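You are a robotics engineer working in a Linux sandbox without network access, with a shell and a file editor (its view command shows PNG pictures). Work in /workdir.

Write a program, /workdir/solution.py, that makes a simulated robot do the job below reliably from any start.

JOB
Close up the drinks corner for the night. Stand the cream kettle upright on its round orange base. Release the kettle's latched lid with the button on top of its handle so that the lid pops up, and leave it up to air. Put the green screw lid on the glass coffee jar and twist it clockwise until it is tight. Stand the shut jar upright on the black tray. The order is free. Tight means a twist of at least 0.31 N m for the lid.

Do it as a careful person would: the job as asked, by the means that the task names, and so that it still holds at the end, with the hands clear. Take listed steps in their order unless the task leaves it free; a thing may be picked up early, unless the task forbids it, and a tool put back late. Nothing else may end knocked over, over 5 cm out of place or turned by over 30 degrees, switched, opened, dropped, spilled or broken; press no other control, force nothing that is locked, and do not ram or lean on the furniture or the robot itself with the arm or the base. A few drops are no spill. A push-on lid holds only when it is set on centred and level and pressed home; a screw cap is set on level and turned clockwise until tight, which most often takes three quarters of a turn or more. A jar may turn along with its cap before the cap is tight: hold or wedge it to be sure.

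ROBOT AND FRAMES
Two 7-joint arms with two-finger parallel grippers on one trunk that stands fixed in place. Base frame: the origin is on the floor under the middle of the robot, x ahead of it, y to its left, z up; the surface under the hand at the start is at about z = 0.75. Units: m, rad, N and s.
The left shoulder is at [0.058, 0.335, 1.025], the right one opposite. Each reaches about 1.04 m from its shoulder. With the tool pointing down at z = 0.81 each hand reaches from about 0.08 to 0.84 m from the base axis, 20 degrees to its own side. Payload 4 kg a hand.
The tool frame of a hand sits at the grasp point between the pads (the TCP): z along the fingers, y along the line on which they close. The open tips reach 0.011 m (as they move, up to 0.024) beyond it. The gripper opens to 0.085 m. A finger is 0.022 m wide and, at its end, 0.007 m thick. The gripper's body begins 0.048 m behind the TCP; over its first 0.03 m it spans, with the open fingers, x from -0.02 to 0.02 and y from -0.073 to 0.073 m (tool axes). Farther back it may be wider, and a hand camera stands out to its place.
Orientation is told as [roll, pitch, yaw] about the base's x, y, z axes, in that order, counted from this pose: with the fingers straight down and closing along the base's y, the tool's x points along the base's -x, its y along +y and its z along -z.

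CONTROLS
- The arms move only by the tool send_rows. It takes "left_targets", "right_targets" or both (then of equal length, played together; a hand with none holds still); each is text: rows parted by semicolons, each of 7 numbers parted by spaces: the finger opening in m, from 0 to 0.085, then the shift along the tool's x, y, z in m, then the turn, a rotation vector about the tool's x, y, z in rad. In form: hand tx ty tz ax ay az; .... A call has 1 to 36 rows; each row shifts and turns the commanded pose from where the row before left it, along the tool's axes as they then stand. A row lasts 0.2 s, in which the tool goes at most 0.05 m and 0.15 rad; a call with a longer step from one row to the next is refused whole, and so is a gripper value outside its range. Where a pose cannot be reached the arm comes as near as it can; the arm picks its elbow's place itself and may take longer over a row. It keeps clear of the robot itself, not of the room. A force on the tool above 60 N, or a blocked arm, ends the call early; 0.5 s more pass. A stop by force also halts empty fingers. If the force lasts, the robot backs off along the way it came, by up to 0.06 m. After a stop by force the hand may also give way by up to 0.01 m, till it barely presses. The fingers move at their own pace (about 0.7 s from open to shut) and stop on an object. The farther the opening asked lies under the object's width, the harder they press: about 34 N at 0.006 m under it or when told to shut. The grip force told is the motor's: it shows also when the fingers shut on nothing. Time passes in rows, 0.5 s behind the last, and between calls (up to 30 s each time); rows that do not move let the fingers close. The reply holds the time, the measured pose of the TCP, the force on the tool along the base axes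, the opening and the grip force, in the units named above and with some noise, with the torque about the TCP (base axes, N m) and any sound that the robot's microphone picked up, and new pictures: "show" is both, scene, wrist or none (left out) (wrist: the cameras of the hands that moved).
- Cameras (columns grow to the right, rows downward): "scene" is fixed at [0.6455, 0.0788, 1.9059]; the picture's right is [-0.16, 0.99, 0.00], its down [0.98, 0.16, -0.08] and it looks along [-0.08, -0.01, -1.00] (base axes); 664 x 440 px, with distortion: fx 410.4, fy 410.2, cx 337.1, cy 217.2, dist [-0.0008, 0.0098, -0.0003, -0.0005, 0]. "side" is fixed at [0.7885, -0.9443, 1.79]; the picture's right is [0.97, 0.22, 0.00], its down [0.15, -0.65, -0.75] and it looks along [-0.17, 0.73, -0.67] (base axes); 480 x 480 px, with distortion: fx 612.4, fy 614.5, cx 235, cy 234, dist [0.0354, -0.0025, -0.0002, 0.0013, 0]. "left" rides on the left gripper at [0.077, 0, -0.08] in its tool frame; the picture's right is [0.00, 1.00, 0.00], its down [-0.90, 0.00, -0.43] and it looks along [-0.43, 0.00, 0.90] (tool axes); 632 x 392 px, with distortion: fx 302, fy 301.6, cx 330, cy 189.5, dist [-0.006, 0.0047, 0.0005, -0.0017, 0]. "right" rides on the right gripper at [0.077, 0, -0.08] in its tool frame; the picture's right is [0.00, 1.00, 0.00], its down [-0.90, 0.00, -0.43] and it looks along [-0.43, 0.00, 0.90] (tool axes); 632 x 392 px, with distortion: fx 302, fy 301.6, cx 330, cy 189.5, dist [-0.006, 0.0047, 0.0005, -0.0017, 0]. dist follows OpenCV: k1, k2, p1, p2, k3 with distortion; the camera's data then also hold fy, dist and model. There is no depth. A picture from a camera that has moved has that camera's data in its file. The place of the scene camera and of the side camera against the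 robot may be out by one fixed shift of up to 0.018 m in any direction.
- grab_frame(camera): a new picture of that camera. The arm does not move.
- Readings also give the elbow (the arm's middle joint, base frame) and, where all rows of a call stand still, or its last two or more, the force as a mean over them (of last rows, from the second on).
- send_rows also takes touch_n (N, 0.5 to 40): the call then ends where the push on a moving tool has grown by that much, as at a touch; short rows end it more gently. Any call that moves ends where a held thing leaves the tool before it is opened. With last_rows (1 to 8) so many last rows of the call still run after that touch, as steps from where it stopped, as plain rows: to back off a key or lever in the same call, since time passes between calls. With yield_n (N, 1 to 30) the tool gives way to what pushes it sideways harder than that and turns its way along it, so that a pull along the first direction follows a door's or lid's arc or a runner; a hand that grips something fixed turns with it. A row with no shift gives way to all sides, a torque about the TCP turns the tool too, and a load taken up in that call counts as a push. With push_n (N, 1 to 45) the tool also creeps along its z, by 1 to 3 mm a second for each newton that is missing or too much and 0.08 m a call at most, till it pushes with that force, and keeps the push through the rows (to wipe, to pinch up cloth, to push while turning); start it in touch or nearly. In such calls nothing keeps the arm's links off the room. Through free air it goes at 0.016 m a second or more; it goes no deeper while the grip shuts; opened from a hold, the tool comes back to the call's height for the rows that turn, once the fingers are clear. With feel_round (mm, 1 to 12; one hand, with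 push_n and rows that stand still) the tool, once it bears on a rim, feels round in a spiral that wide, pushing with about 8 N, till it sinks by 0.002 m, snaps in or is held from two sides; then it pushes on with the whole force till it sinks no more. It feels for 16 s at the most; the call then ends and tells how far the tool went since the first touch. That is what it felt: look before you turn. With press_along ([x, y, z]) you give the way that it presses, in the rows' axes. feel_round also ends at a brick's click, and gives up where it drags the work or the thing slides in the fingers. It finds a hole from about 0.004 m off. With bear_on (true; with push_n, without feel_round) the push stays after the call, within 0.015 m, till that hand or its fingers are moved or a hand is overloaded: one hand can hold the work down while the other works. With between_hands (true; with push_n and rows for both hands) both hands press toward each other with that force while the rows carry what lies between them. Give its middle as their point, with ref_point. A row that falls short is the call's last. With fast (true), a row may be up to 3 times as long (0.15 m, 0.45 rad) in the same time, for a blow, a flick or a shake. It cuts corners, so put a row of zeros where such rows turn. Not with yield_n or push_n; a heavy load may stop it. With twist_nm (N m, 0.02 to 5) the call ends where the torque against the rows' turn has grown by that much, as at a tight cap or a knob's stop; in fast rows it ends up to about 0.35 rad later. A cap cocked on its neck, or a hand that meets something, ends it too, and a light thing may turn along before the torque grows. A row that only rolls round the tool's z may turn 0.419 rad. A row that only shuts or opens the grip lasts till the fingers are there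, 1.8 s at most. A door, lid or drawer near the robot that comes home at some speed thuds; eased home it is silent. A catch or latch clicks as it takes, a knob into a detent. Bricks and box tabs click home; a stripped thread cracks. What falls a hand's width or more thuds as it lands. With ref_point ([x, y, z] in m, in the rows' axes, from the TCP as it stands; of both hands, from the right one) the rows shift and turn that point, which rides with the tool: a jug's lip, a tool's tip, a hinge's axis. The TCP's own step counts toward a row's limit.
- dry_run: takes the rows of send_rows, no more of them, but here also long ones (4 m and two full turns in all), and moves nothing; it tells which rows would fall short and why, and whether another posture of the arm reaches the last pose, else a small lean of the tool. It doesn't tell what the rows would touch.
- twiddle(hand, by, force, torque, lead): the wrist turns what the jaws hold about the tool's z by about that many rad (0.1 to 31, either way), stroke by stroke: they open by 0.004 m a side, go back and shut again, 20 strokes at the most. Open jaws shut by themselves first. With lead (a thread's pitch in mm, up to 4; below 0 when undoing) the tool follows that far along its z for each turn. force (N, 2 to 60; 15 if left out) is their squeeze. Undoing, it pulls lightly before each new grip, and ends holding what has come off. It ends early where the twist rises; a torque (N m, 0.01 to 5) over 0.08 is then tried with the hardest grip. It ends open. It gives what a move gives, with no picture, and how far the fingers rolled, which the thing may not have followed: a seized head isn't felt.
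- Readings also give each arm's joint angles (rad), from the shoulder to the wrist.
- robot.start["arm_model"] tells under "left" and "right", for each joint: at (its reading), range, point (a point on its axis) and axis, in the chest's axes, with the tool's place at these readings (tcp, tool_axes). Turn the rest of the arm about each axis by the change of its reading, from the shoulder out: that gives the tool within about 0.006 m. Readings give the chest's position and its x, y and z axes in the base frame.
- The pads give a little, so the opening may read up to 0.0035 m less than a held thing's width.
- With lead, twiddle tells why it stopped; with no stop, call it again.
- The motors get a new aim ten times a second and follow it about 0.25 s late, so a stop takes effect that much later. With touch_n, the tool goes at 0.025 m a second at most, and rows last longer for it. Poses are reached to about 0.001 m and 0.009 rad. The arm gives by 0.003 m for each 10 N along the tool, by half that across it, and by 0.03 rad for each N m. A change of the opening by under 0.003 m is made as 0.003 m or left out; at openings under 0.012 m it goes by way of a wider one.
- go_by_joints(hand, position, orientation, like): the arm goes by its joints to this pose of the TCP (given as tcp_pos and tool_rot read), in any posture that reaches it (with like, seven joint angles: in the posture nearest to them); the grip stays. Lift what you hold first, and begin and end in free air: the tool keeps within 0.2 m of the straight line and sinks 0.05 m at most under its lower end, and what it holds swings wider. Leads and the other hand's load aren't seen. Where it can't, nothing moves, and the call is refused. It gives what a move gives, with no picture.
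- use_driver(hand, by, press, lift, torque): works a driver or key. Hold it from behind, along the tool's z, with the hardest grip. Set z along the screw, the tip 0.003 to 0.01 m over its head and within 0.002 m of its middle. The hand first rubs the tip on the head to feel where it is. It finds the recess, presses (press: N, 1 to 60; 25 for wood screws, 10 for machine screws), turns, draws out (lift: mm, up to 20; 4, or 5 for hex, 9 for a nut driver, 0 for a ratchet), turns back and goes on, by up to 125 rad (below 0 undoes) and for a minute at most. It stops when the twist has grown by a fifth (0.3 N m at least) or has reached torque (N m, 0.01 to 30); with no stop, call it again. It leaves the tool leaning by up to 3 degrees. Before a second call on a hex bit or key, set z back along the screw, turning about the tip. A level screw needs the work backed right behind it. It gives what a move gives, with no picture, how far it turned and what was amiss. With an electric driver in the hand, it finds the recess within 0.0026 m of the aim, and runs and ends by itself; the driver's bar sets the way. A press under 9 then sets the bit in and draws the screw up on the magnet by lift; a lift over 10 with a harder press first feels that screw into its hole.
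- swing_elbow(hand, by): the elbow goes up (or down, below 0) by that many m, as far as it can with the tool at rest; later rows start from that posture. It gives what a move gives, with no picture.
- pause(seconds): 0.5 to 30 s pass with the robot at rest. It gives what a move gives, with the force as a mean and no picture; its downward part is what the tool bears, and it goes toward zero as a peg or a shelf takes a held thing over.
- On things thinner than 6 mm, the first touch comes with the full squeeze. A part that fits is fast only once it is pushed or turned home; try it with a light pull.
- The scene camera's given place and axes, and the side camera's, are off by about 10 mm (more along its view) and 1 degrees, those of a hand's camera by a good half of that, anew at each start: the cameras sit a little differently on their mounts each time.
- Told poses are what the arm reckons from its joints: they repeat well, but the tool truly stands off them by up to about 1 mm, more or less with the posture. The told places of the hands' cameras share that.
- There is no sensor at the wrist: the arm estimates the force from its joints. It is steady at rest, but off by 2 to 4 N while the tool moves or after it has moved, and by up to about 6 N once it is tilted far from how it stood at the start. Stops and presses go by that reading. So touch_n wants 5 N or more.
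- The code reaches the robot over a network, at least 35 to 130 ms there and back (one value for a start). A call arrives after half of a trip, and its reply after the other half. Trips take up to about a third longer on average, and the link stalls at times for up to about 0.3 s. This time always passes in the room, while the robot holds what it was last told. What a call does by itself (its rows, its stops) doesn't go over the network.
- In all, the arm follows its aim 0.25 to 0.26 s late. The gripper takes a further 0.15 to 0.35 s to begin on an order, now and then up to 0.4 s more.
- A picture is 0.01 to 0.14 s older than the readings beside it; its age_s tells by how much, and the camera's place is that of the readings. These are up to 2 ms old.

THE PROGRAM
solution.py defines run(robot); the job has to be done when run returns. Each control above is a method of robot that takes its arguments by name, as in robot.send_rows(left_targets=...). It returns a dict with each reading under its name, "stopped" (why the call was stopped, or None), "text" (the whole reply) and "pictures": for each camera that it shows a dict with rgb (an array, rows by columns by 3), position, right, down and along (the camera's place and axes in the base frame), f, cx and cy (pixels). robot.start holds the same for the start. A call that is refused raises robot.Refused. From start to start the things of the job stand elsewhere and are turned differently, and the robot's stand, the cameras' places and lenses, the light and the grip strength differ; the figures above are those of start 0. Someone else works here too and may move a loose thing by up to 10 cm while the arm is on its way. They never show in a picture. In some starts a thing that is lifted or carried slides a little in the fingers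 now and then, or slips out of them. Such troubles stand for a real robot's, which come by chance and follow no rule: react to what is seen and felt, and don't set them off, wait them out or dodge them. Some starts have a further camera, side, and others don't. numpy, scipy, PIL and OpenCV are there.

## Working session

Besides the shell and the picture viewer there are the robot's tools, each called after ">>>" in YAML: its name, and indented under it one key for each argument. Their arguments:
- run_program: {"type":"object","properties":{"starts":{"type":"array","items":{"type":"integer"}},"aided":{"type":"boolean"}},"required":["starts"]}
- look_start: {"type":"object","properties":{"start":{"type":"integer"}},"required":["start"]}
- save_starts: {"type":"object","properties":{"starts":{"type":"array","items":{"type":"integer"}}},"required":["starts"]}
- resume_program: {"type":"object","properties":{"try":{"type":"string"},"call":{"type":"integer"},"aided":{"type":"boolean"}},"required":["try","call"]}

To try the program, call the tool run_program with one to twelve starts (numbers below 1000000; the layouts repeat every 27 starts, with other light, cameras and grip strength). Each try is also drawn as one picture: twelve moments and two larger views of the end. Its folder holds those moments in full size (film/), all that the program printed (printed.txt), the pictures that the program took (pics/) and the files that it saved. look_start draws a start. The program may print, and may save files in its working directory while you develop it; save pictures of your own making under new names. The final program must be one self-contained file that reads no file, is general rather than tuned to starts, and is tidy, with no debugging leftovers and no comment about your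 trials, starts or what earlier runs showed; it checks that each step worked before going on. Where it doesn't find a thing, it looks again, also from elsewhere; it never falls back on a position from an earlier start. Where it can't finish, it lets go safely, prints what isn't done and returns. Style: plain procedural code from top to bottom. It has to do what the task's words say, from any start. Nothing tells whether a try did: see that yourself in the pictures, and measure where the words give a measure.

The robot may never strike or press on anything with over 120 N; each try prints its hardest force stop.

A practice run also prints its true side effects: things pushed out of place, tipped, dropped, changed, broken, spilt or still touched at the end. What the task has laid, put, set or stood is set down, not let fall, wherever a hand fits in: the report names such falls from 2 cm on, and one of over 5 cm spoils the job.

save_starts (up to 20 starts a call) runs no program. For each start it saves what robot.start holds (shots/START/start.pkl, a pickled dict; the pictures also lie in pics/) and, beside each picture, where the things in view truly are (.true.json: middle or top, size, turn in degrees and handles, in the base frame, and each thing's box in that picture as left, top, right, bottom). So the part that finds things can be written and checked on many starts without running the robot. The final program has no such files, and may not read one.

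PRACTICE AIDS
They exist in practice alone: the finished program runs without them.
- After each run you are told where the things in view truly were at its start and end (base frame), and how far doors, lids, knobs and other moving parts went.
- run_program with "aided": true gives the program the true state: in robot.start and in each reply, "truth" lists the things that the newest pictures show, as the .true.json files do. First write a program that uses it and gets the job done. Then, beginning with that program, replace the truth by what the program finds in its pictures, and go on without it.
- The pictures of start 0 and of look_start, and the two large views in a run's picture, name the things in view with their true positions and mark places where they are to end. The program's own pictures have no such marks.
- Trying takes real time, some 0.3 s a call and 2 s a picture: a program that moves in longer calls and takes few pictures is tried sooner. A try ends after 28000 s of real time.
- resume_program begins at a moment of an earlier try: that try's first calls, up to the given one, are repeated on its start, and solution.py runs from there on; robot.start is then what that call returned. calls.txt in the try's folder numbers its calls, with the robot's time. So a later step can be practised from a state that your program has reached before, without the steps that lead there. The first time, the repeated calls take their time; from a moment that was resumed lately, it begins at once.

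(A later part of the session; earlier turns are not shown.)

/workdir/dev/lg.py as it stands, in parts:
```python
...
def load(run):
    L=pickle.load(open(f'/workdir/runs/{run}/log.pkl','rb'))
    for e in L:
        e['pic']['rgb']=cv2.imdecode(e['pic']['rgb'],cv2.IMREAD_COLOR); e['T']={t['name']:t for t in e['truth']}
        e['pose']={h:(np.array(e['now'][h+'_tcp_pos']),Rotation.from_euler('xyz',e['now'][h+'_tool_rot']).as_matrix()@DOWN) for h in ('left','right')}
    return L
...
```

>>> run_program:
  starts: [3022,3009,3012,3011,3016,2997,3000,3002,3004,3007,3018,3019]

```text
start 3022: the program ran to its end; ended at 364 s after 213 calls; force stops 0; side effects: none; picture: runs/054_start3022/film.png
truly, at the start (base frame, m): electric kettle middle [0.74, 0.173, 0.824], turned -90.0 degrees; kettle base top [0.907, 0.256, 0.766], turned 82.0 degrees; kettle lid middle [0.74, 0.19, 0.896], turned to 0.0 degrees (shut 0.0, open 80.0); coffee jar middle [0.621, 0.183, 0.804], turned 26.0 degrees; tea tray top [0.52, -0.095, 0.755], turned 80.0 degrees; desk light switch rocker middle [0.23, 0.534, 1.143], turned to 7.0 degrees (shut -7.0, open 7.0); lid middle [0.52, 0.25, 0.763], turned -90.0 degrees; leather tray middle [0.52, -0.095, 0.761], turned 80.0 degrees
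truly, at the end (base frame, m): electric kettle middle [0.908, 0.239, 0.84], turned -96.0 degrees; kettle base top [0.907, 0.256, 0.766], turned 82.0 degrees; kettle lid middle [0.904, 0.207, 0.973], turned to 80.0 degrees (shut 0.0, open 80.0); coffee jar middle [0.521, -0.097, 0.809], turned 83.0 degrees; tea tray top [0.52, -0.095, 0.755], turned 80.0 degrees; teaspoon middle [0.682, -0.628, 0.757], turned -2.0 degrees; lid middle [0.521, -0.097, 0.853], turned 40.0 degrees; tea bag middle [0.647, -0.71, 0.76]; kettle lid button middle [0.902, 0.184, 0.914], slid to -0.0 (shut 0.0, open 0.003); tea bag middle [0.71, -0.708, 0.76]; bamboo dish middle [0.71, -0.708, 0.757], turned -89.0 degrees; cleaning cloth middle [0.795, -0.461, 0.755], its own corners [[0.647, -0.412, 0.751], [0.783, -0.595, 0.751], [0.926, -0.52, 0.754], [0.794, -0.342, 0.773]], 66% lying open
truly, parts that move: kettle lid turns from 0 (shut) to 80 (open) degrees: 0 at the start, 0 to 80 on the way, 80 at the end; desk light switch rocker turns from -7 (shut) to 7 (open) degrees: 7 at the start, 7 to 7 on the way, 7 at the end; kettle lid button slides from 0 (shut) to 3 (open) mm: -0 at the start, -0 to 2.8 on the way, -0 at the end; kettle switch turns from 0 (shut) to 14 (open) degrees: -0 at the start, -0 to -0 on the way, 0 at the end; earbud case lid turns from 0 (shut) to 100 (open) degrees: -0 at the start, -0 to -0 on the way, -0 at the end; top desk drawer slides from 0 (shut) to 360 (open) mm: 0 at the start, 0 to 0 on the way, 0 at the end; middle desk drawer slides from 0 (shut) to 360 (open) mm: 0 at the start, 0 to 0 on the way, 0 at the end
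The lid is screwed on with 0.89 N m.
Done: screwing the lid tight on the jar.
Done: standing the shut jar on the tray.
Done: standing the kettle on its base.
Done: popping the kettle's lid.

start 3009: the program ran to its end; ended at 392 s after 238 calls; force stops 0; side effects: none; picture: runs/054_start3009/film.png
truly, at the start (base frame, m): electric kettle middle [0.723, 0.115, 0.824], turned -86.0 degrees; kettle base top [0.923, 0.268, 0.766], turned 1.0 degrees; kettle lid middle [0.722, 0.132, 0.896], turned to 0.0 degrees (shut 0.0, open 80.0); coffee jar middle [0.682, 0.266, 0.804], turned -83.0 degrees; tea tray top [0.438, -0.13, 0.755], turned -92.0 degrees; desk light switch rocker middle [0.23, 0.534, 1.143], turned to 7.0 degrees (shut -7.0, open 7.0); leather tray middle [0.438, -0.13, 0.761], turned -92.0 degrees
truly, at the end (base frame, m): electric kettle middle [0.921, 0.25, 0.84], turned -95.0 degrees; kettle base top [0.923, 0.268, 0.766], turned 1.0 degrees; kettle lid middle [0.918, 0.218, 0.973], turned to 80.0 degrees (shut 0.0, open 80.0); coffee jar middle [0.436, -0.13, 0.809], turned -21.0 degrees; tea tray top [0.438, -0.13, 0.755], turned -92.0 degrees; teaspoon middle [0.682, -0.628, 0.757], turned -2.0 degrees; tea bag middle [0.647, -0.71, 0.76]; tea bag middle [0.71, -0.708, 0.76]; bamboo dish middle [0.71, -0.708, 0.757], turned -89.0 degrees; kettle lid button middle [0.916, 0.195, 0.914], slid to -0.0 (shut 0.0, open 0.003); lid middle [0.436, -0.13, 0.853], turned 29.0 degrees; cleaning cloth middle [0.795, -0.461, 0.755], its own corners [[0.647, -0.412, 0.751], [0.783, -0.595, 0.751], [0.926, -0.52, 0.754], [0.794, -0.342, 0.773]], 66% lying open
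truly, parts that move: kettle lid turns from 0 (shut) to 80 (open) degrees: 0 at the start, 0 to 80 on the way, 80 at the end; desk light switch rocker turns from -7 (shut) to 7 (open) degrees: 7 at the start, 7 to 7 on the way, 7 at the end; kettle lid button slides from 0 (shut) to 3 (open) mm: -0 at the start, -0 to 2.9 on the way, -0 at the end; kettle switch turns from 0 (shut) to 14 (open) degrees: -0 at the start, -0 to -0 on the way, 0 at the end; earbud case lid turns from 0 (shut) to 100 (open) degrees: -0 at the start, -0 to -0 on the way, -0 at the end; top desk drawer slides from 0 (shut) to 360 (open) mm: 0 at the start, 0 to 0 on the way, 0 at the end; middle desk drawer slides from 0 (shut) to 360 (open) mm: 0 at the start, 0 to 0 on the way, 0 at the end
The lid is screwed on with 0.67 N m.
Done: screwing the lid tight on the jar.
Done: standing the shut jar on the tray.
Done: standing the kettle on its base.
Done: popping the kettle's lid.

start 3012: the program ran to its end; ended at 362 s after 214 calls; force stops 0; side effects: none; picture: runs/054_start3012/film.png
truly, at the start (base frame, m): electric kettle middle [0.69, 0.123, 0.824], turned -90.0 degrees; kettle base top [0.912, 0.405, 0.766], turned -90.0 degrees; kettle lid middle [0.69, 0.14, 0.896], turned to 0.0 degrees (shut 0.0, open 80.0); coffee jar middle [0.565, 0.063, 0.804], turned -61.0 degrees; tea tray top [0.472, -0.237, 0.755], turned 9.0 degrees; kettle lid button middle [0.69, 0.067, 0.898], slid to -0.0 (shut 0.0, open 0.003); leather tray middle [0.472, -0.237, 0.761], turned 9.0 degrees; lid middle [0.47, 0.2, 0.763], turned -90.0 degrees; kettle switch middle [0.69, 0.061, 0.765], turned to -0.0 degrees (shut 0.0, open 14.0)
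truly, at the end (base frame, m): electric kettle middle [0.916, 0.388, 0.84], turned -86.0 degrees; kettle base top [0.912, 0.405, 0.766], turned -90.0 degrees; kettle lid middle [0.918, 0.356, 0.973], turned to 80.0 degrees (shut 0.0, open 80.0); coffee jar middle [0.474, -0.241, 0.809], turned 41.0 degrees; tea tray top [0.472, -0.237, 0.755], turned 9.0 degrees; lid middle [0.474, -0.241, 0.854], turned 58.0 degrees; teaspoon middle [0.632, -0.678, 0.757], turned -2.0 degrees; cleaning cloth middle [0.745, -0.511, 0.755], its own corners [[0.597, -0.462, 0.751], [0.733, -0.645, 0.751], [0.876, -0.57, 0.754], [0.744, -0.392, 0.773]], 66% lying open; tea bag middle [0.597, -0.76, 0.76]; leather tray middle [0.472, -0.237, 0.761], turned 9.0 degrees; bamboo dish middle [0.66, -0.758, 0.757], turned -89.0 degrees; mobile phone middle [0.663, 0.329, 0.755], turned -84.0 degrees
truly, parts that move: kettle lid turns from 0 (shut) to 80 (open) degrees: 0 at the start, 0 to 80 on the way, 80 at the end; kettle lid button slides from 0 (shut) to 3 (open) mm: -0 at the start, -0 to 0.5 on the way, -0 at the end; kettle switch turns from 0 (shut) to 14 (open) degrees: -0 at the start, -0 to -0 on the way, 0 at the end; earbud case lid turns from 0 (shut) to 100 (open) degrees: -0 at the start, -0 to -0 on the way, -0 at the end; top desk drawer slides from 0 (shut) to 360 (open) mm: 0 at the start, 0 to 0 on the way, 0 at the end; middle desk drawer slides from 0 (shut) to 360 (open) mm: 0 at the start, 0 to 0 on the way, 0 at the end
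The lid is screwed on with 0.61 N m.
Done: screwing the lid tight on the jar.
Done: standing the shut jar on the tray.
Done: standing the kettle on its base.
Done: popping the kettle's lid.

start 3011: the program ran to its end; ended at 332 s after 203 calls; force stops 0; side effects: none; picture: runs/054_start3011/film.png
truly, at the start (base frame, m): electric kettle middle [0.69, 0.173, 0.824], turned -90.0 degrees; kettle base top [0.912, 0.455, 0.766], turned -90.0 degrees; kettle lid middle [0.69, 0.19, 0.896], turned to 0.0 degrees (shut 0.0, open 80.0); coffee jar middle [0.553, 0.273, 0.804], turned -157.0 degrees; tea tray top [0.611, -0.116, 0.755], turned 94.0 degrees; desk light switch rocker middle [0.18, 0.535, 1.143], turned to 7.0 degrees (shut -7.0, open 7.0); kettle lid button middle [0.69, 0.117, 0.898], slid to -0.0 (shut 0.0, open 0.003); lid middle [0.47, 0.25, 0.763], turned -90.0 degrees; leather tray middle [0.611, -0.116, 0.761], turned 94.0 degrees
truly, at the end (base frame, m): electric kettle middle [0.915, 0.438, 0.84], turned -83.0 degrees; kettle base top [0.912, 0.455, 0.766], turned -90.0 degrees; kettle lid middle [0.919, 0.406, 0.973], turned to 80.0 degrees (shut 0.0, open 80.0); coffee jar middle [0.612, -0.116, 0.809], turned -136.0 degrees; tea tray top [0.611, -0.116, 0.755], turned 94.0 degrees; teaspoon middle [0.632, -0.628, 0.757], turned -2.0 degrees; tea bag middle [0.597, -0.71, 0.76]; tea bag middle [0.66, -0.708, 0.76]; bamboo dish middle [0.66, -0.708, 0.757], turned -89.0 degrees; cleaning cloth middle [0.745, -0.461, 0.755], its own corners [[0.597, -0.412, 0.751], [0.733, -0.595, 0.751], [0.876, -0.52, 0.754], [0.744, -0.342, 0.773]], 66% lying open; lid middle [0.612, -0.116, 0.853], turned 47.0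 degrees; tea bag middle [0.723, -0.706, 0.76]
truly, parts that move: kettle lid turns from 0 (shut) to 80 (open) degrees: 0 at the start, 0 to 80 on the way, 80 at the end; desk light switch rocker turns from -7 (shut) to 7 (open) degrees: 7 at the start, 7 to 7 on the way, 7 at the end; kettle lid button slides from 0 (shut) to 3 (open) mm: -0 at the start, -0 to 0.5 on the way, -0 at the end; kettle switch turns from 0 (shut) to 14 (open) degrees: -0 at the start, -0 to -0 on the way, 0 at the end; earbud case lid turns from 0 (shut) to 100 (open) degrees: -0 at the start, -0 to -0 on the way, -0 at the end; top desk drawer slides from 0 (shut) to 360 (open) mm: 0 at the start, 0 to 0 on the way, 0 at the end
The lid is screwed on with 0.81 N m.
Done: screwing the lid tight on the jar.
Done: standing the shut jar on the tray.
Done: standing the kettle on its base.
Done: popping the kettle's lid.

start 3016: the program ran to its end; ended at 369 s after 211 calls; force stops 0; side effects: none; picture: runs/054_start3016/film.png
truly, at the start (base frame, m): electric kettle middle [0.679, 0.152, 0.824], turned -97.0 degrees; kettle base top [0.912, 0.405, 0.766], turned -90.0 degrees; kettle lid middle [0.681, 0.168, 0.896], turned to 0.0 degrees (shut 0.0, open 80.0); coffee jar middle [0.547, 0.108, 0.804], turned 106.0 degrees; tea tray top [0.512, -0.196, 0.755], turned 98.0 degrees; desk light switch rocker middle [0.18, 0.485, 1.143], turned to 7.0 degrees (shut -7.0, open 7.0); kettle lid button middle [0.672, 0.096, 0.898], slid to -0.0 (shut 0.0, open 0.003); lid middle [0.47, 0.2, 0.763], turned -90.0 degrees
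truly, at the end (base frame, m): electric kettle middle [0.914, 0.387, 0.84], turned -86.0 degrees; kettle base top [0.912, 0.405, 0.766], turned -90.0 degrees; kettle lid middle [0.916, 0.355, 0.973], turned to 80.0 degrees (shut 0.0, open 80.0); coffee jar middle [0.51, -0.199, 0.809], turned 105.0 degrees; tea tray top [0.512, -0.196, 0.755], turned 98.0 degrees; lid middle [0.51, -0.199, 0.853], turned 26.0 degrees; teaspoon middle [0.632, -0.678, 0.757], turned -2.0 degrees; cleaning cloth middle [0.745, -0.511, 0.755], its own corners [[0.597, -0.462, 0.751], [0.733, -0.645, 0.751], [0.876, -0.57, 0.754], [0.744, -0.392, 0.773]], 66% lying open; tea bag middle [0.597, -0.76, 0.76]; tea bag middle [0.66, -0.758, 0.76]; bamboo dish middle [0.66, -0.758, 0.757], turned -89.0 degrees; mobile phone middle [0.663, 0.329, 0.755], turned -84.0 degrees
truly, parts that move: kettle lid turns from 0 (shut) to 80 (open) degrees: 0 at the start, 0 to 80 on the way, 80 at the end; desk light switch rocker turns from -7 (shut) to 7 (open) degrees: 7 at the start, 7 to 7 on the way, 7 at the end; kettle lid button slides from 0 (shut) to 3 (open) mm: -0 at the start, -0 to 2.9 on the way, -0 at the end; kettle switch turns from 0 (shut) to 14 (open) degrees: -0 at the start, -0 to -0 on the way, 0 at the end; earbud case lid turns from 0 (shut) to 100 (open) degrees: -0 at the start, -0 to -0 on the way, -0 at the end; top desk drawer slides from 0 (shut) to 360 (open) mm: 0 at the start, 0 to 0 on the way, 0 at the end; middle desk drawer slides from 0 (shut) to 360 (open) mm: 0 at the start, 0 to 0 on the way, 0 at the end
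The lid is screwed on with 0.58 N m.
Done: screwing the lid tight on the jar.
Done: standing the shut jar on the tray.
Done: standing the kettle on its base.
Done: popping the kettle's lid.

start 2997: the program ran to its end; ended at 374 s after 223 calls; force stops 0; side effects: none; picture: runs/054_start2997/film.png
truly, at the start (base frame, m): electric kettle middle [0.74, 0.123, 0.824], turned -90.0 degrees; kettle base top [0.933, 0.252, 0.766], turned -9.0 degrees; kettle lid middle [0.74, 0.14, 0.896], turned to 0.0 degrees (shut 0.0, open 80.0); coffee jar middle [0.383, 0.208, 0.804], turned 120.0 degrees; tea tray top [0.479, -0.115, 0.755], turned 96.0 degrees; desk light switch rocker middle [0.23, 0.484, 1.143], turned to 7.0 degrees (shut -7.0, open 7.0); leather tray middle [0.479, -0.115, 0.761], turned 96.0 degrees; kettle lid button middle [0.74, 0.067, 0.898], slid to -0.0 (shut 0.0, open 0.003); lid middle [0.52, 0.2, 0.763], turned -90.0 degrees
truly, at the end (base frame, m): electric kettle middle [0.929, 0.235, 0.84], turned -104.0 degrees; kettle base top [0.933, 0.252, 0.766], turned -9.0 degrees; kettle lid middle [0.921, 0.204, 0.973], turned to 80.0 degrees (shut 0.0, open 80.0); coffee jar middle [0.476, -0.116, 0.809], turned 115.0 degrees; tea tray top [0.479, -0.115, 0.755], turned 96.0 degrees; teaspoon middle [0.682, -0.678, 0.757], turned -2.0 degrees; lid middle [0.476, -0.116, 0.853], turned 83.0 degrees; tea bag middle [0.647, -0.76, 0.76]; kettle lid button middle [0.915, 0.181, 0.914], slid to -0.0 (shut 0.0, open 0.003); cleaning cloth middle [0.795, -0.511, 0.755], its own corners [[0.647, -0.462, 0.751], [0.783, -0.645, 0.751], [0.926, -0.57, 0.754], [0.794, -0.392, 0.773]], 66% lying open; desk light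 switch rocker middle [0.23, 0.484, 1.143], turned to 7.0 degrees (shut -7.0, open 7.0)
truly, parts that move: kettle lid turns from 0 (shut) to 80 (open) degrees: 0 at the start, 0 to 80 on the way, 80 at the end; desk light switch rocker turns from -7 (shut) to 7 (open) degrees: 7 at the start, 7 to 7 on the way, 7 at the end; kettle lid button slides from 0 (shut) to 3 (open) mm: -0 at the start, -0 to 2.5 on the way, -0 at the end; kettle switch turns from 0 (shut) to 14 (open) degrees: -0 at the start, -0 to -0 on the way, 0 at the end; earbud case lid turns from 0 (shut) to 100 (open) degrees: -0 at the start, -0 to -0 on the way, -0 at the end
The lid is screwed on with 0.65 N m.
Done: screwing the lid tight on the jar.
Done: standing the shut jar on the tray.
Done: standing the kettle on its base.
Done: popping the kettle's lid.

start 3000: the program ran to its end; ended at 521 s after 298 calls; force stops 0; side effects: tea tray was pushed out of place; picture: runs/054_start3000/film.png
truly, at the start (base frame, m): electric kettle middle [0.63, 0.089, 0.824], turned 0.0 degrees; kettle base top [0.873, 0.234, 0.766], turned -147.0 degrees; kettle lid middle [0.613, 0.089, 0.896], turned to 0.0 degrees (shut 0.0, open 80.0); coffee jar middle [0.358, 0.048, 0.804], turned 59.0 degrees; tea tray top [0.479, -0.198, 0.755], turned -8.0 degrees; desk light switch rocker middle [0.18, 0.484, 1.143], turned to 7.0 degrees (shut -7.0, open 7.0); lid middle [0.47, 0.2, 0.763], turned -90.0 degrees; leather tray middle [0.479, -0.198, 0.761], turned -8.0 degrees; kettle lid button middle [0.686, 0.089, 0.898], slid to -0.0 (shut 0.0, open 0.003); mobile phone middle [0.663, 0.329, 0.755], turned -84.0 degrees
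truly, at the end (base frame, m): electric kettle middle [0.871, 0.218, 0.84], turned -105.0 degrees; kettle base top [0.873, 0.234, 0.766], turned -147.0 degrees; kettle lid middle [0.862, 0.186, 0.973], turned to 80.0 degrees (shut 0.0, open 80.0); coffee jar middle [0.46, -0.096, 0.809], turned 71.0 degrees; tea tray top [0.464, -0.11, 0.755], turned -2.0 degrees; kettle lid button middle [0.856, 0.164, 0.914], slid to -0.0 (shut 0.0, open 0.003); teaspoon middle [0.632, -0.678, 0.757], turned -2.0 degrees; cleaning cloth middle [0.745, -0.511, 0.755], its own corners [[0.597, -0.462, 0.751], [0.733, -0.645, 0.751], [0.876, -0.57, 0.754], [0.744, -0.392, 0.773]], 66% lying open; lid middle [0.46, -0.096, 0.853], turned 83.0 degrees; tea bag middle [0.597, -0.76, 0.76]; tea bag middle [0.66, -0.758, 0.76]; bamboo dish middle [0.66, -0.758, 0.757], turned -89.0 degrees; mobile phone middle [0.663, 0.329, 0.755], turned -84.0 degrees
truly, parts that move: kettle lid turns from 0 (shut) to 80 (open) degrees: 0 at the start, 0 to 80 on the way, 80 at the end; desk light switch rocker turns from -7 (shut) to 7 (open) degrees: 7 at the start, 7 to 7 on the way, 7 at the end; kettle lid button slides from 0 (shut) to 3 (open) mm: -0 at the start, -0 to 2.9 on the way, -0 at the end; kettle switch turns from 0 (shut) to 14 (open) degrees: -0 at the start, -0 to -0 on the way, 0 at the end; earbud case lid turns from 0 (shut) to 100 (open) degrees: -0 at the start, -0 to -0 on the way, -0 at the end; top desk drawer slides from 0 (shut) to 360 (open) mm: 0 at the start, 0 to 0 on the way, 0 at the end
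The lid is screwed on with 0.83 N m.
Setback: the right arm did not get where it was sent.
Done: screwing the lid tight on the jar.
Done: standing the shut jar on the tray.
Done: standing the kettle on its base.
Done: popping the kettle's lid.

start 3002: the program ran to its end; ended at 422 s after 245 calls; force stops 0; side effects: none; picture: runs/054_start3002/film.png
truly, at the start (base frame, m): electric kettle middle [0.632, 0.135, 0.824], turned 25.0 degrees; kettle base top [0.912, 0.405, 0.766], turned -90.0 degrees; kettle lid middle [0.617, 0.128, 0.896], turned to 0.0 degrees (shut 0.0, open 80.0); coffee jar middle [0.347, 0.163, 0.804], turned -169.0 degrees; tea tray top [0.444, -0.178, 0.755], turned -57.0 degrees; kettle lid button middle [0.683, 0.158, 0.898], slid to -0.0 (shut 0.0, open 0.003); lid middle [0.47, 0.2, 0.763], turned -90.0 degrees; mobile phone middle [0.663, 0.329, 0.755], turned -84.0 degrees; leather tray middle [0.444, -0.178, 0.761], turned -57.0 degrees
truly, at the end (base frame, m): electric kettle middle [0.898, 0.415, 0.84], turned 148.0 degrees; kettle base top [0.912, 0.405, 0.766], turned -90.0 degrees; kettle lid middle [0.87, 0.432, 0.973], turned to 80.0 degrees (shut 0.0, open 80.0); coffee jar middle [0.445, -0.181, 0.809], turned -170.0 degrees; tea tray top [0.444, -0.178, 0.755], turned -57.0 degrees; teaspoon middle [0.632, -0.678, 0.757], turned -2.0 degrees; lid middle [0.445, -0.181, 0.853], turned 102.0 degrees; cleaning cloth middle [0.745, -0.511, 0.755], its own corners [[0.597, -0.462, 0.751], [0.733, -0.645, 0.751], [0.876, -0.57, 0.754], [0.744, -0.392, 0.773]], 66% lying open; tea bag middle [0.597, -0.76, 0.76]; tea bag middle [0.66, -0.758, 0.76]; bamboo dish middle [0.66, -0.758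, 0.757], turned -89.0 degrees; mobile phone middle [0.663, 0.329, 0.755], turned -84.0 degrees
truly, parts that move: kettle lid turns from 0 (shut) to 80 (open) degrees: 0 at the start, 0 to 80 on the way, 80 at the end; kettle lid button slides from 0 (shut) to 3 (open) mm: -0 at the start, -0 to 3 on the way, -0 at the end; kettle switch turns from 0 (shut) to 14 (open) degrees: -0 at the start, -0 to -0 on the way, 0 at the end; earbud case lid turns from 0 (shut) to 100 (open) degrees: -0 at the start, -0 to -0 on the way, -0 at the end; top desk drawer slides from 0 (shut) to 360 (open) mm: 0 at the start, 0 to 0 on the way, 0 at the end
The lid is screwed on with 0.60 N m.
Done: screwing the lid tight on the jar.
Done: standing the shut jar on the tray.
Done: standing the kettle on its base.
Done: popping the kettle's lid.

start 3004: the program ran to its end; ended at 373 s after 225 calls; force stops 0; side effects: none; picture: runs/054_start3004/film.png
truly, at the start (base frame, m): electric kettle middle [0.632, 0.165, 0.824], turned 173.0 degrees; kettle base top [0.862, 0.405, 0.766], turned -90.0 degrees; kettle lid middle [0.648, 0.163, 0.896], turned to 0.0 degrees (shut 0.0, open 80.0); coffee jar middle [0.341, 0.309, 0.804], turned -46.0 degrees; tea tray top [0.343, -0.15, 0.755], turned -89.0 degrees; kettle lid button middle [0.576, 0.172, 0.898], slid to -0.0 (shut 0.0, open 0.003); leather tray middle [0.343, -0.15, 0.761], turned -89.0 degrees; lid middle [0.42, 0.2, 0.763], turned -90.0 degrees; kettle switch middle [0.57, 0.173, 0.765], turned to -0.0 degrees (shut 0.0, open 14.0)
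truly, at the end (base frame, m): electric kettle middle [0.848, 0.412, 0.84], turned 156.0 degrees; kettle base top [0.862, 0.405, 0.766], turned -90.0 degrees; kettle lid middle [0.818, 0.425, 0.973], turned to 80.0 degrees (shut 0.0, open 80.0); coffee jar middle [0.352, -0.15, 0.809], turned 3.0 degrees; tea tray top [0.343, -0.15, 0.755], turned -89.0 degrees; teaspoon middle [0.582, -0.678, 0.757], turned -2.0 degrees; cleaning cloth middle [0.695, -0.511, 0.755], its own corners [[0.547, -0.462, 0.751], [0.683, -0.645, 0.751], [0.826, -0.57, 0.754], [0.694, -0.392, 0.773]], 66% lying open; tea bag middle [0.547, -0.76, 0.76]; tea bag middle [0.61, -0.758, 0.76]; bamboo dish middle [0.61, -0.758, 0.757], turned -89.0 degrees; mobile phone middle [0.613, 0.329, 0.755], turned -84.0 degrees; kettle lid button middle [0.797, 0.435, 0.914], slid to -0.0 (shut 0.0, open 0.003); tea bag middle [0.673, -0.756, 0.76]
truly, parts that move: kettle lid turns from 0 (shut) to 80 (open) degrees: 0 at the start, 0 to 80 on the way, 80 at the end; kettle lid button slides from 0 (shut) to 3 (open) mm: -0 at the start, -0 to 3 on the way, -0 at the end; kettle switch turns from 0 (shut) to 14 (open) degrees: -0 at the start, -0 to -0 on the way, 0 at the end; earbud case lid turns from 0 (shut) to 100 (open) degrees: -0 at the start, -0 to -0 on the way, -0 at the end; middle desk drawer slides from 0 (shut) to 360 (open) mm: 0 at the start, 0 to 0 on the way, 0 at the end
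The lid is screwed on with 0.59 N m.
Done: screwing the lid tight on the jar.
Done: standing the shut jar on the tray.
Done: standing the kettle on its base.
Done: popping the kettle's lid.

start 3007: the program ran to its end; ended at 437 s after 250 calls; force stops 0; side effects: none; picture: runs/054_start3007/film.png
truly, at the start (base frame, m): electric kettle middle [0.682, 0.165, 0.824], turned -69.0 degrees; kettle base top [0.926, 0.226, 0.766], turned 44.0 degrees; kettle lid middle [0.676, 0.181, 0.896], turned to 0.0 degrees (shut 0.0, open 80.0); coffee jar middle [0.388, -0.053, 0.804], turned -159.0 degrees; tea tray top [0.63, -0.095, 0.755], turned -3.0 degrees; desk light switch rocker middle [0.23, 0.484, 1.143], turned to 7.0 degrees (shut -7.0, open 7.0); kettle lid button middle [0.702, 0.113, 0.898], slid to -0.0 (shut 0.0, open 0.003); leather tray middle [0.63, -0.095, 0.761], turned -3.0 degrees; lid middle [0.52, 0.2, 0.763], turned -90.0 degrees; kettle switch middle [0.704, 0.107, 0.765], turned to -0.0 degrees (shut 0.0, open 14.0)
truly, at the end (base frame, m): electric kettle middle [0.923, 0.211, 0.84], turned -105.0 degrees; kettle base top [0.926, 0.226, 0.766], turned 44.0 degrees; kettle lid middle [0.914, 0.179, 0.973], turned to 80.0 degrees (shut 0.0, open 80.0); coffee jar middle [0.631, -0.099, 0.809], turned -156.0 degrees; tea tray top [0.63, -0.095, 0.755], turned -3.0 degrees; lid middle [0.631, -0.099, 0.853], turned 30.0 degrees; teaspoon middle [0.682, -0.678, 0.757], turned -2.0 degrees; kettle lid button middle [0.908, 0.156, 0.914], slid to -0.0 (shut 0.0, open 0.003); cleaning cloth middle [0.795, -0.511, 0.755], its own corners [[0.647, -0.462, 0.751], [0.783, -0.645, 0.751], [0.926, -0.57, 0.754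], [0.794, -0.392, 0.773]], 66% lying open; desk light switch rocker middle [0.23, 0.484, 1.143], turned to 7.0 degrees (shut -7.0, open 7.0)
truly, parts that move: kettle lid turns from 0 (shut) to 80 (open) degrees: 0 at the start, 0 to 80 on the way, 80 at the end; desk light switch rocker turns from -7 (shut) to 7 (open) degrees: 7 at the start, 7 to 7 on the way, 7 at the end; kettle lid button slides from 0 (shut) to 3 (open) mm: -0 at the start, -0 to 0.6 on the way, -0 at the end; kettle switch turns from 0 (shut) to 14 (open) degrees: -0 at the start, -0 to -0 on the way, 0 at the end; earbud case lid turns from 0 (shut) to 100 (open) degrees: -0 at the start, -0 to -0 on the way, -0 at the end; top desk drawer slides from 0 (shut) to 360 (open) mm: 0 at the start, 0 to 0 on the way, 0 at the end; middle desk drawer slides from 0 (shut) to 360 (open) mm: 0 at the start, 0 to 0 on the way, 0 at the end
The lid is screwed on with 0.59 N m.
Done: screwing the lid tight on the jar.
Done: standing the shut jar on the tray.
Done: standing the kettle on its base.
Done: popping the kettle's lid.

start 3018: the program ran to its end; ended at 390 s after 239 calls; force stops 0; side effects: none; picture: runs/054_start3018/film.png
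truly, at the start (base frame, m): electric kettle middle [0.661, 0.173, 0.824], turned 67.0 degrees; kettle base top [0.912, 0.455, 0.766], turned -90.0 degrees; kettle lid middle [0.655, 0.158, 0.896], turned to 0.0 degrees (shut 0.0, open 80.0); coffee jar middle [0.361, 0.202, 0.804], turned 127.0 degrees; tea tray top [0.432, -0.257, 0.755], turned 102.0 degrees; desk light switch rocker middle [0.18, 0.534, 1.143], turned to 7.0 degrees (shut -7.0, open 7.0); leather tray middle [0.432, -0.257, 0.761], turned 102.0 degrees; lid middle [0.47, 0.25, 0.763], turned -90.0 degrees
truly, at the end (base frame, m): electric kettle middle [0.898, 0.465, 0.84], turned 151.0 degrees; kettle base top [0.912, 0.455, 0.766], turned -90.0 degrees; kettle lid middle [0.869, 0.481, 0.973], turned to 80.0 degrees (shut 0.0, open 80.0); coffee jar middle [0.432, -0.259, 0.809], turned 114.0 degrees; tea tray top [0.432, -0.257, 0.755], turned 102.0 degrees; lid middle [0.432, -0.259, 0.853], turned 74.0 degrees; teaspoon middle [0.632, -0.628, 0.757], turned -2.0 degrees; tea bag middle [0.597, -0.71, 0.76]; tea bag middle [0.66, -0.708, 0.76]; bamboo dish middle [0.66, -0.708, 0.757], turned -89.0 degrees; cleaning cloth middle [0.745, -0.461, 0.755], its own corners [[0.597, -0.412, 0.751], [0.733, -0.595, 0.751], [0.876, -0.52, 0.754], [0.744, -0.342, 0.773]], 66% lying open; leather tray middle [0.432, -0.257, 0.761], turned 102.0 degrees; tea bag middle [0.723, -0.706, 0.76]
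truly, parts that move: kettle lid turns from 0 (shut) to 80 (open) degrees: 0 at the start, 0 to 80 on the way, 80 at the end; desk light switch rocker turns from -7 (shut) to 7 (open) degrees: 7 at the start, 7 to 7 on the way, 7 at the end; kettle lid button slides from 0 (shut) to 3 (open) mm: -0 at the start, -0 to 3 on the way, -0 at the end; kettle switch turns from 0 (shut) to 14 (open) degrees: -0 at the start, -0 to -0 on the way, 0 at the end; earbud case lid turns from 0 (shut) to 100 (open) degrees: -0 at the start, -0 to -0 on the way, -0 at the end; top desk drawer slides from 0 (shut) to 360 (open) mm: 0 at the start, 0 to 0 on the way, 0 at the end; middle desk drawer slides from 0 (shut) to 360 (open) mm: 0 at the start, 0 to 0 on the way, 0 at the end
The lid is screwed on with 0.54 N m.
Done: screwing the lid tight on the jar.
Done: standing the shut jar on the tray.
Done: standing the kettle on its base.
Done: popping the kettle's lid.

start 3019: the program ran to its end; ended at 386 s after 228 calls; force stops 0; side effects: none; picture: runs/054_start3019/film.png
truly, at the start (base frame, m): electric kettle middle [0.616, 0.166, 0.824], turned -89.0 degrees; kettle base top [0.81, 0.229, 0.766], turned 130.0 degrees; kettle lid middle [0.616, 0.183, 0.896], turned to 0.0 degrees (shut 0.0, open 80.0); coffee jar middle [0.389, 0.12, 0.804], turned 74.0 degrees; tea tray top [0.52, -0.202, 0.755], turned 5.0 degrees; kettle lid button middle [0.618, 0.11, 0.898], slid to -0.0 (shut 0.0, open 0.003); desk light switch rocker middle [0.13, 0.484, 1.143], turned to 7.0 degrees (shut -7.0, open 7.0); leather tray middle [0.52, -0.202, 0.761], turned 5.0 degrees; lid middle [0.42, 0.2, 0.763], turned -90.0 degrees; mobile phone middle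 [0.613, 0.329, 0.755], turned -84.0 degrees; kettle switch middle [0.618, 0.104, 0.765], turned to -0.0 degrees (shut 0.0, open 14.0); earbud case lid middle [0.732, 0.396, 0.77], turned to -0.0 degrees (shut 0.0, open 100.0); earbud case middle [0.732, 0.396, 0.757], turned -66.0 degrees
truly, at the end (base frame, m): electric kettle middle [0.809, 0.212, 0.84], turned -106.0 degrees; kettle base top [0.811, 0.229, 0.766], turned 130.0 degrees; kettle lid middle [0.8, 0.181, 0.973], turned to 80.0 degrees (shut 0.0, open 80.0); coffee jar middle [0.516, -0.203, 0.809], turned 75.0 degrees; tea tray top [0.52, -0.202, 0.755], turned 5.0 degrees; kettle lid button middle [0.793, 0.158, 0.914], slid to -0.0 (shut 0.0, open 0.003); teaspoon middle [0.582, -0.678, 0.757], turned -2.0 degrees; cleaning cloth middle [0.695, -0.511, 0.755], its own corners [[0.547, -0.462, 0.751], [0.683, -0.645, 0.751], [0.826, -0.57, 0.754], [0.694, -0.392, 0.773]], 66% lying open; lid middle [0.516, -0.203, 0.853], turned 57.0 degrees; tea bag middle [0.547, -0.76, 0.76]; tea bag middle [0.61, -0.758, 0.76]; bamboo dish middle [0.61, -0.758, 0.757], turned -89.0 degrees; mobile phone middle [0.613, 0.329, 0.755], turned -84.0 degrees; tea bag middle [0.673, -0.756, 0.76]; kettle switch middle [0.792, 0.152, 0.781], turned to 0.0 degrees (shut 0.0, open 14.0)
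truly, parts that move: kettle lid turns from 0 (shut) to 80 (open) degrees: 0 at the start, 0 to 80 on the way, 80 at the end; kettle lid button slides from 0 (shut) to 3 (open) mm: -0 at the start, -0 to 0.9 on the way, -0 at the end; desk light switch rocker turns from -7 (shut) to 7 (open) degrees: 7 at the start, 7 to 7 on the way, 7 at the end; kettle switch turns from 0 (shut) to 14 (open) degrees: -0 at the start, -0 to -0 on the way, 0 at the end; earbud case lid turns from 0 (shut) to 100 (open) degrees: -0 at the start, -0 to -0 on the way, -0 at the end
The lid is screwed on with 0.84 N m.
Done: screwing the lid tight on the jar.
Done: standing the shut jar on the tray.
Done: standing the kettle on its base.
Done: popping the kettle's lid.
```

```bash
cd /workdir; ls runs/054_start3000/pics | grep png | tr '\n' ' '; echo; awk '$2>215 && $2<330' runs/054_start3000/calls.txt | tr '\n' ';'; python3 - <<'EOF'
import json,glob,numpy as np
for f in sorted(glob.glob('runs/054_start3000/pics/*right.json')):
    d=json.load(open(f)); A=np.array([d['right'],d['down'],d['along']])
    M=np.array([[0,1,0],[-0.9,0,-0.43],[-0.43,0,0.9]]); M=M/np.linalg.norm(M,axis=1,keepdims=True); R=A.T@M
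    print(f[-14:],np.round(np.array(d['position'])-R@[0.077,0,-0.08],3))
EOF
```

```text
000_left.png 000_right.png 000_scene.png 000_side.png 007_left.png 011_left.png 013_left.png 016_left.png 018_left.png 020_left.png 024_left.png 028_left.png 030_left.png 033_left.png 035_left.png 039_left.png 042_left.png 046_left.png 048_left.png 050_left.png 053_left.png 055_left.png 059_left.png 062_left.png 077_left.png 085_left.png 090_left.png 095_left.png 103_left.png 106_left.png 107_left.png 138_left.png 141_right.png 143_right.png 145_right.png 147_right.png 149_right.png 151_right.png 155_right.png 157_right.png 160_right.png 162_right.png 164_right.png 166_right.png 182_left.png 185_left.png 187_left.png 191_left.png 203_left.png 209_left.png 212_right.png 214_right.png 216_right.png 218_right.png 220_right.png 222_right.png 224_right.png 226_right.png 233_left.png 235_left.png 237_left.png 241_left.png 244_left.png 259_left.png 262_left.png 268_left.png 276_left.png 278_left.png 280_left.png 282_left.png 284_left.png 286_left.png 289_left.png 291_left.png 293_left.png 295_left.png 297_left.png 299_left.png 301_left.png 303_left.png 305_left.png 318_left.png 325_left.png 327_left.png 330_left.png 337_left.png 
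93 217.5 s send_rows;94 219.7 s send_rows;95 220.5 s send_rows;96 225.3 s send_rows;97 226.3 s send_rows;98 227.3 s send_rows;99 228.2 s send_rows;100 229.2 s send_rows;101 230.2 s send_rows;102 231.2 s send_rows;103 232.2 s send_rows;104 233.1 s send_rows;105 234.1 s send_rows;106 236.5 s send_rows;107 238.2 s send_rows;108 239.0 s send_rows;109 241.9 s go_by_joints;110 244.7 s go_by_joints;111 249.7 s go_by_joints;112 249.8 s grab_frame;113 252.7 s go_by_joints;114 253.0 s grab_frame;115 254.5 s send_rows;116 254.6 s grab_frame;117 255.7 s go_by_joints;118 255.7 s grab_frame;119 257.1 s go_by_joints;120 257.1 s grab_frame;121 258.4 s go_by_joints;122 258.5 s grab_frame;123 259.6 s go_by_joints;124 259.7 s grab_frame;125 261.2 s go_by_joints;126 263.2 s send_rows;127 263.9 s send_rows;128 264.0 s grab_frame;129 265.2 s go_by_joints;130 265.2 s grab_frame;131 267.2 s go_by_joints;132 267.3 s grab_frame;133 269.3 s go_by_joints;134 269.4 s grab_frame;135 270.8 s go_by_joints;136 270.9 s grab_frame;137 271.9 s go_by_joints;138 272.0 s grab_frame;139 273.3 s send_rows;140 274.1 s send_rows;141 274.8 s send_rows;142 275.6 s send_rows;143 276.5 s send_rows;144 277.3 s send_rows;145 278.1 s send_rows;146 278.9 s send_rows;147 279.6 s send_rows;148 282.8 s send_rows;149 284.4 s send_rows;150 286.2 s send_rows;151 293.6 s go_by_joints;152 296.1 s go_by_joints;153 296.2 s grab_frame;154 298.2 s go_by_joints;155 298.3 s grab_frame;156 300.4 s go_by_joints;157 300.4 s grab_frame;158 302.7 s go_by_joints;159 304.9 s go_by_joints;160 307.3 s go_by_joints;161 307.4 s grab_frame;162 310.1 s go_by_joints;163 312.6 s go_by_joints;164 315.0 s go_by_joints;165 317.0 s send_rows;166 324.9 s go_by_joints;167 326.1 s go_by_joints;168 327.1 s go_by_joints;000_right.json [ 0.438 -0.14   1.143]
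141_right.json [0.361 0.045 0.807]
143_right.json [0.36  0.045 0.844]
145_right.json [0.36  0.046 0.843]
147_right.json [0.38  0.004 0.844]
149_right.json [ 0.4   -0.038  0.843]
151_right.json [ 0.42  -0.079  0.843]
155_right.json [ 0.44  -0.122  0.844]
157_right.json [ 0.421 -0.079  0.843]
160_right.json [ 0.4   -0.038  0.844]
162_right.json [0.38  0.004 0.875]
164_right.json [0.36  0.045 0.874]
166_right.json [0.36  0.045 0.875]
212_right.json [0.357 0.051 0.806]
214_right.json [0.357 0.05  0.843]
216_right.json [0.356 0.05  0.843]
218_right.json [0.384 0.01  0.843]
220_right.json [ 0.411 -0.032  0.844]
222_right.json [ 0.438 -0.072  0.864]
224_right.json [ 0.465 -0.114  0.863]
226_right.json [ 0.465 -0.113  0.831]
```

View /workdir/runs/054_start3000/film.png

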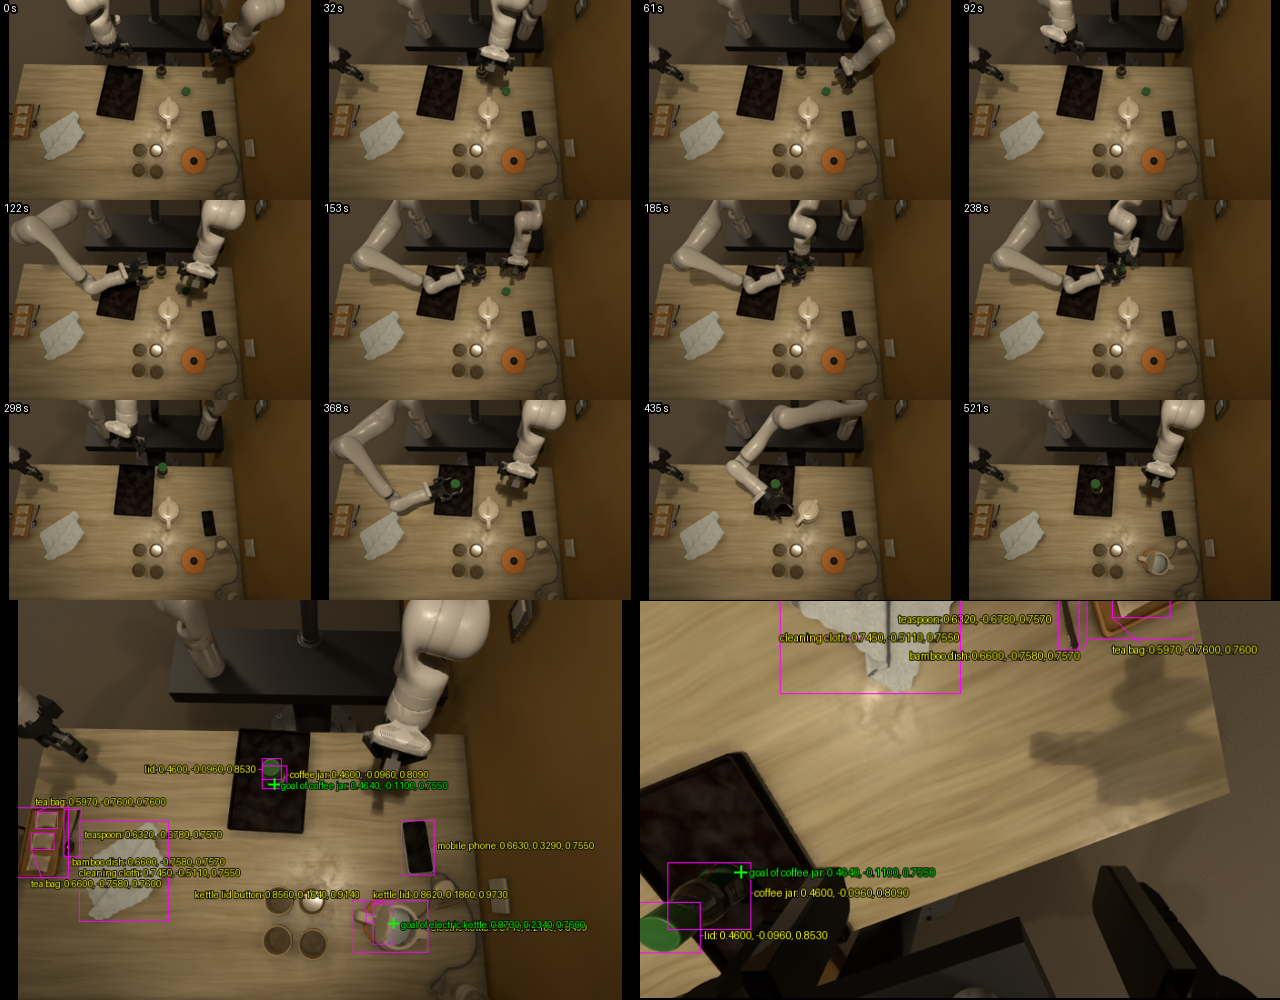

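```bash
cd /workdir && md5sum solution.py dev/final_b.py && wc -l solution.py dev/src/*.py && ls | head -50 && ls tries 2>/dev/null | tail -5
```

```text
a6c6bf64f7c7b5431e4be6bff4dc6eaf  solution.py
a6c6bf64f7c7b5431e4be6bff4dc6eaf  dev/final_b.py
  1395 solution.py
   105 dev/src/a_head.py
   149 dev/src/b_arm.py
   149 dev/src/c_move.py
   155 dev/src/d1_match.py
   189 dev/src/d2_look.py
   262 dev/src/e_jar.py
   304 dev/src/f_kettle.py
    82 dev/src/g_run.py
    24 dev/src/z_exp.py
    82 dev/src/z_log.py
    74 dev/src/z_truth.py
  2970 total
dev
mont.py
pics
runs
shots
solution.py
start0
summ.py
tmp
```

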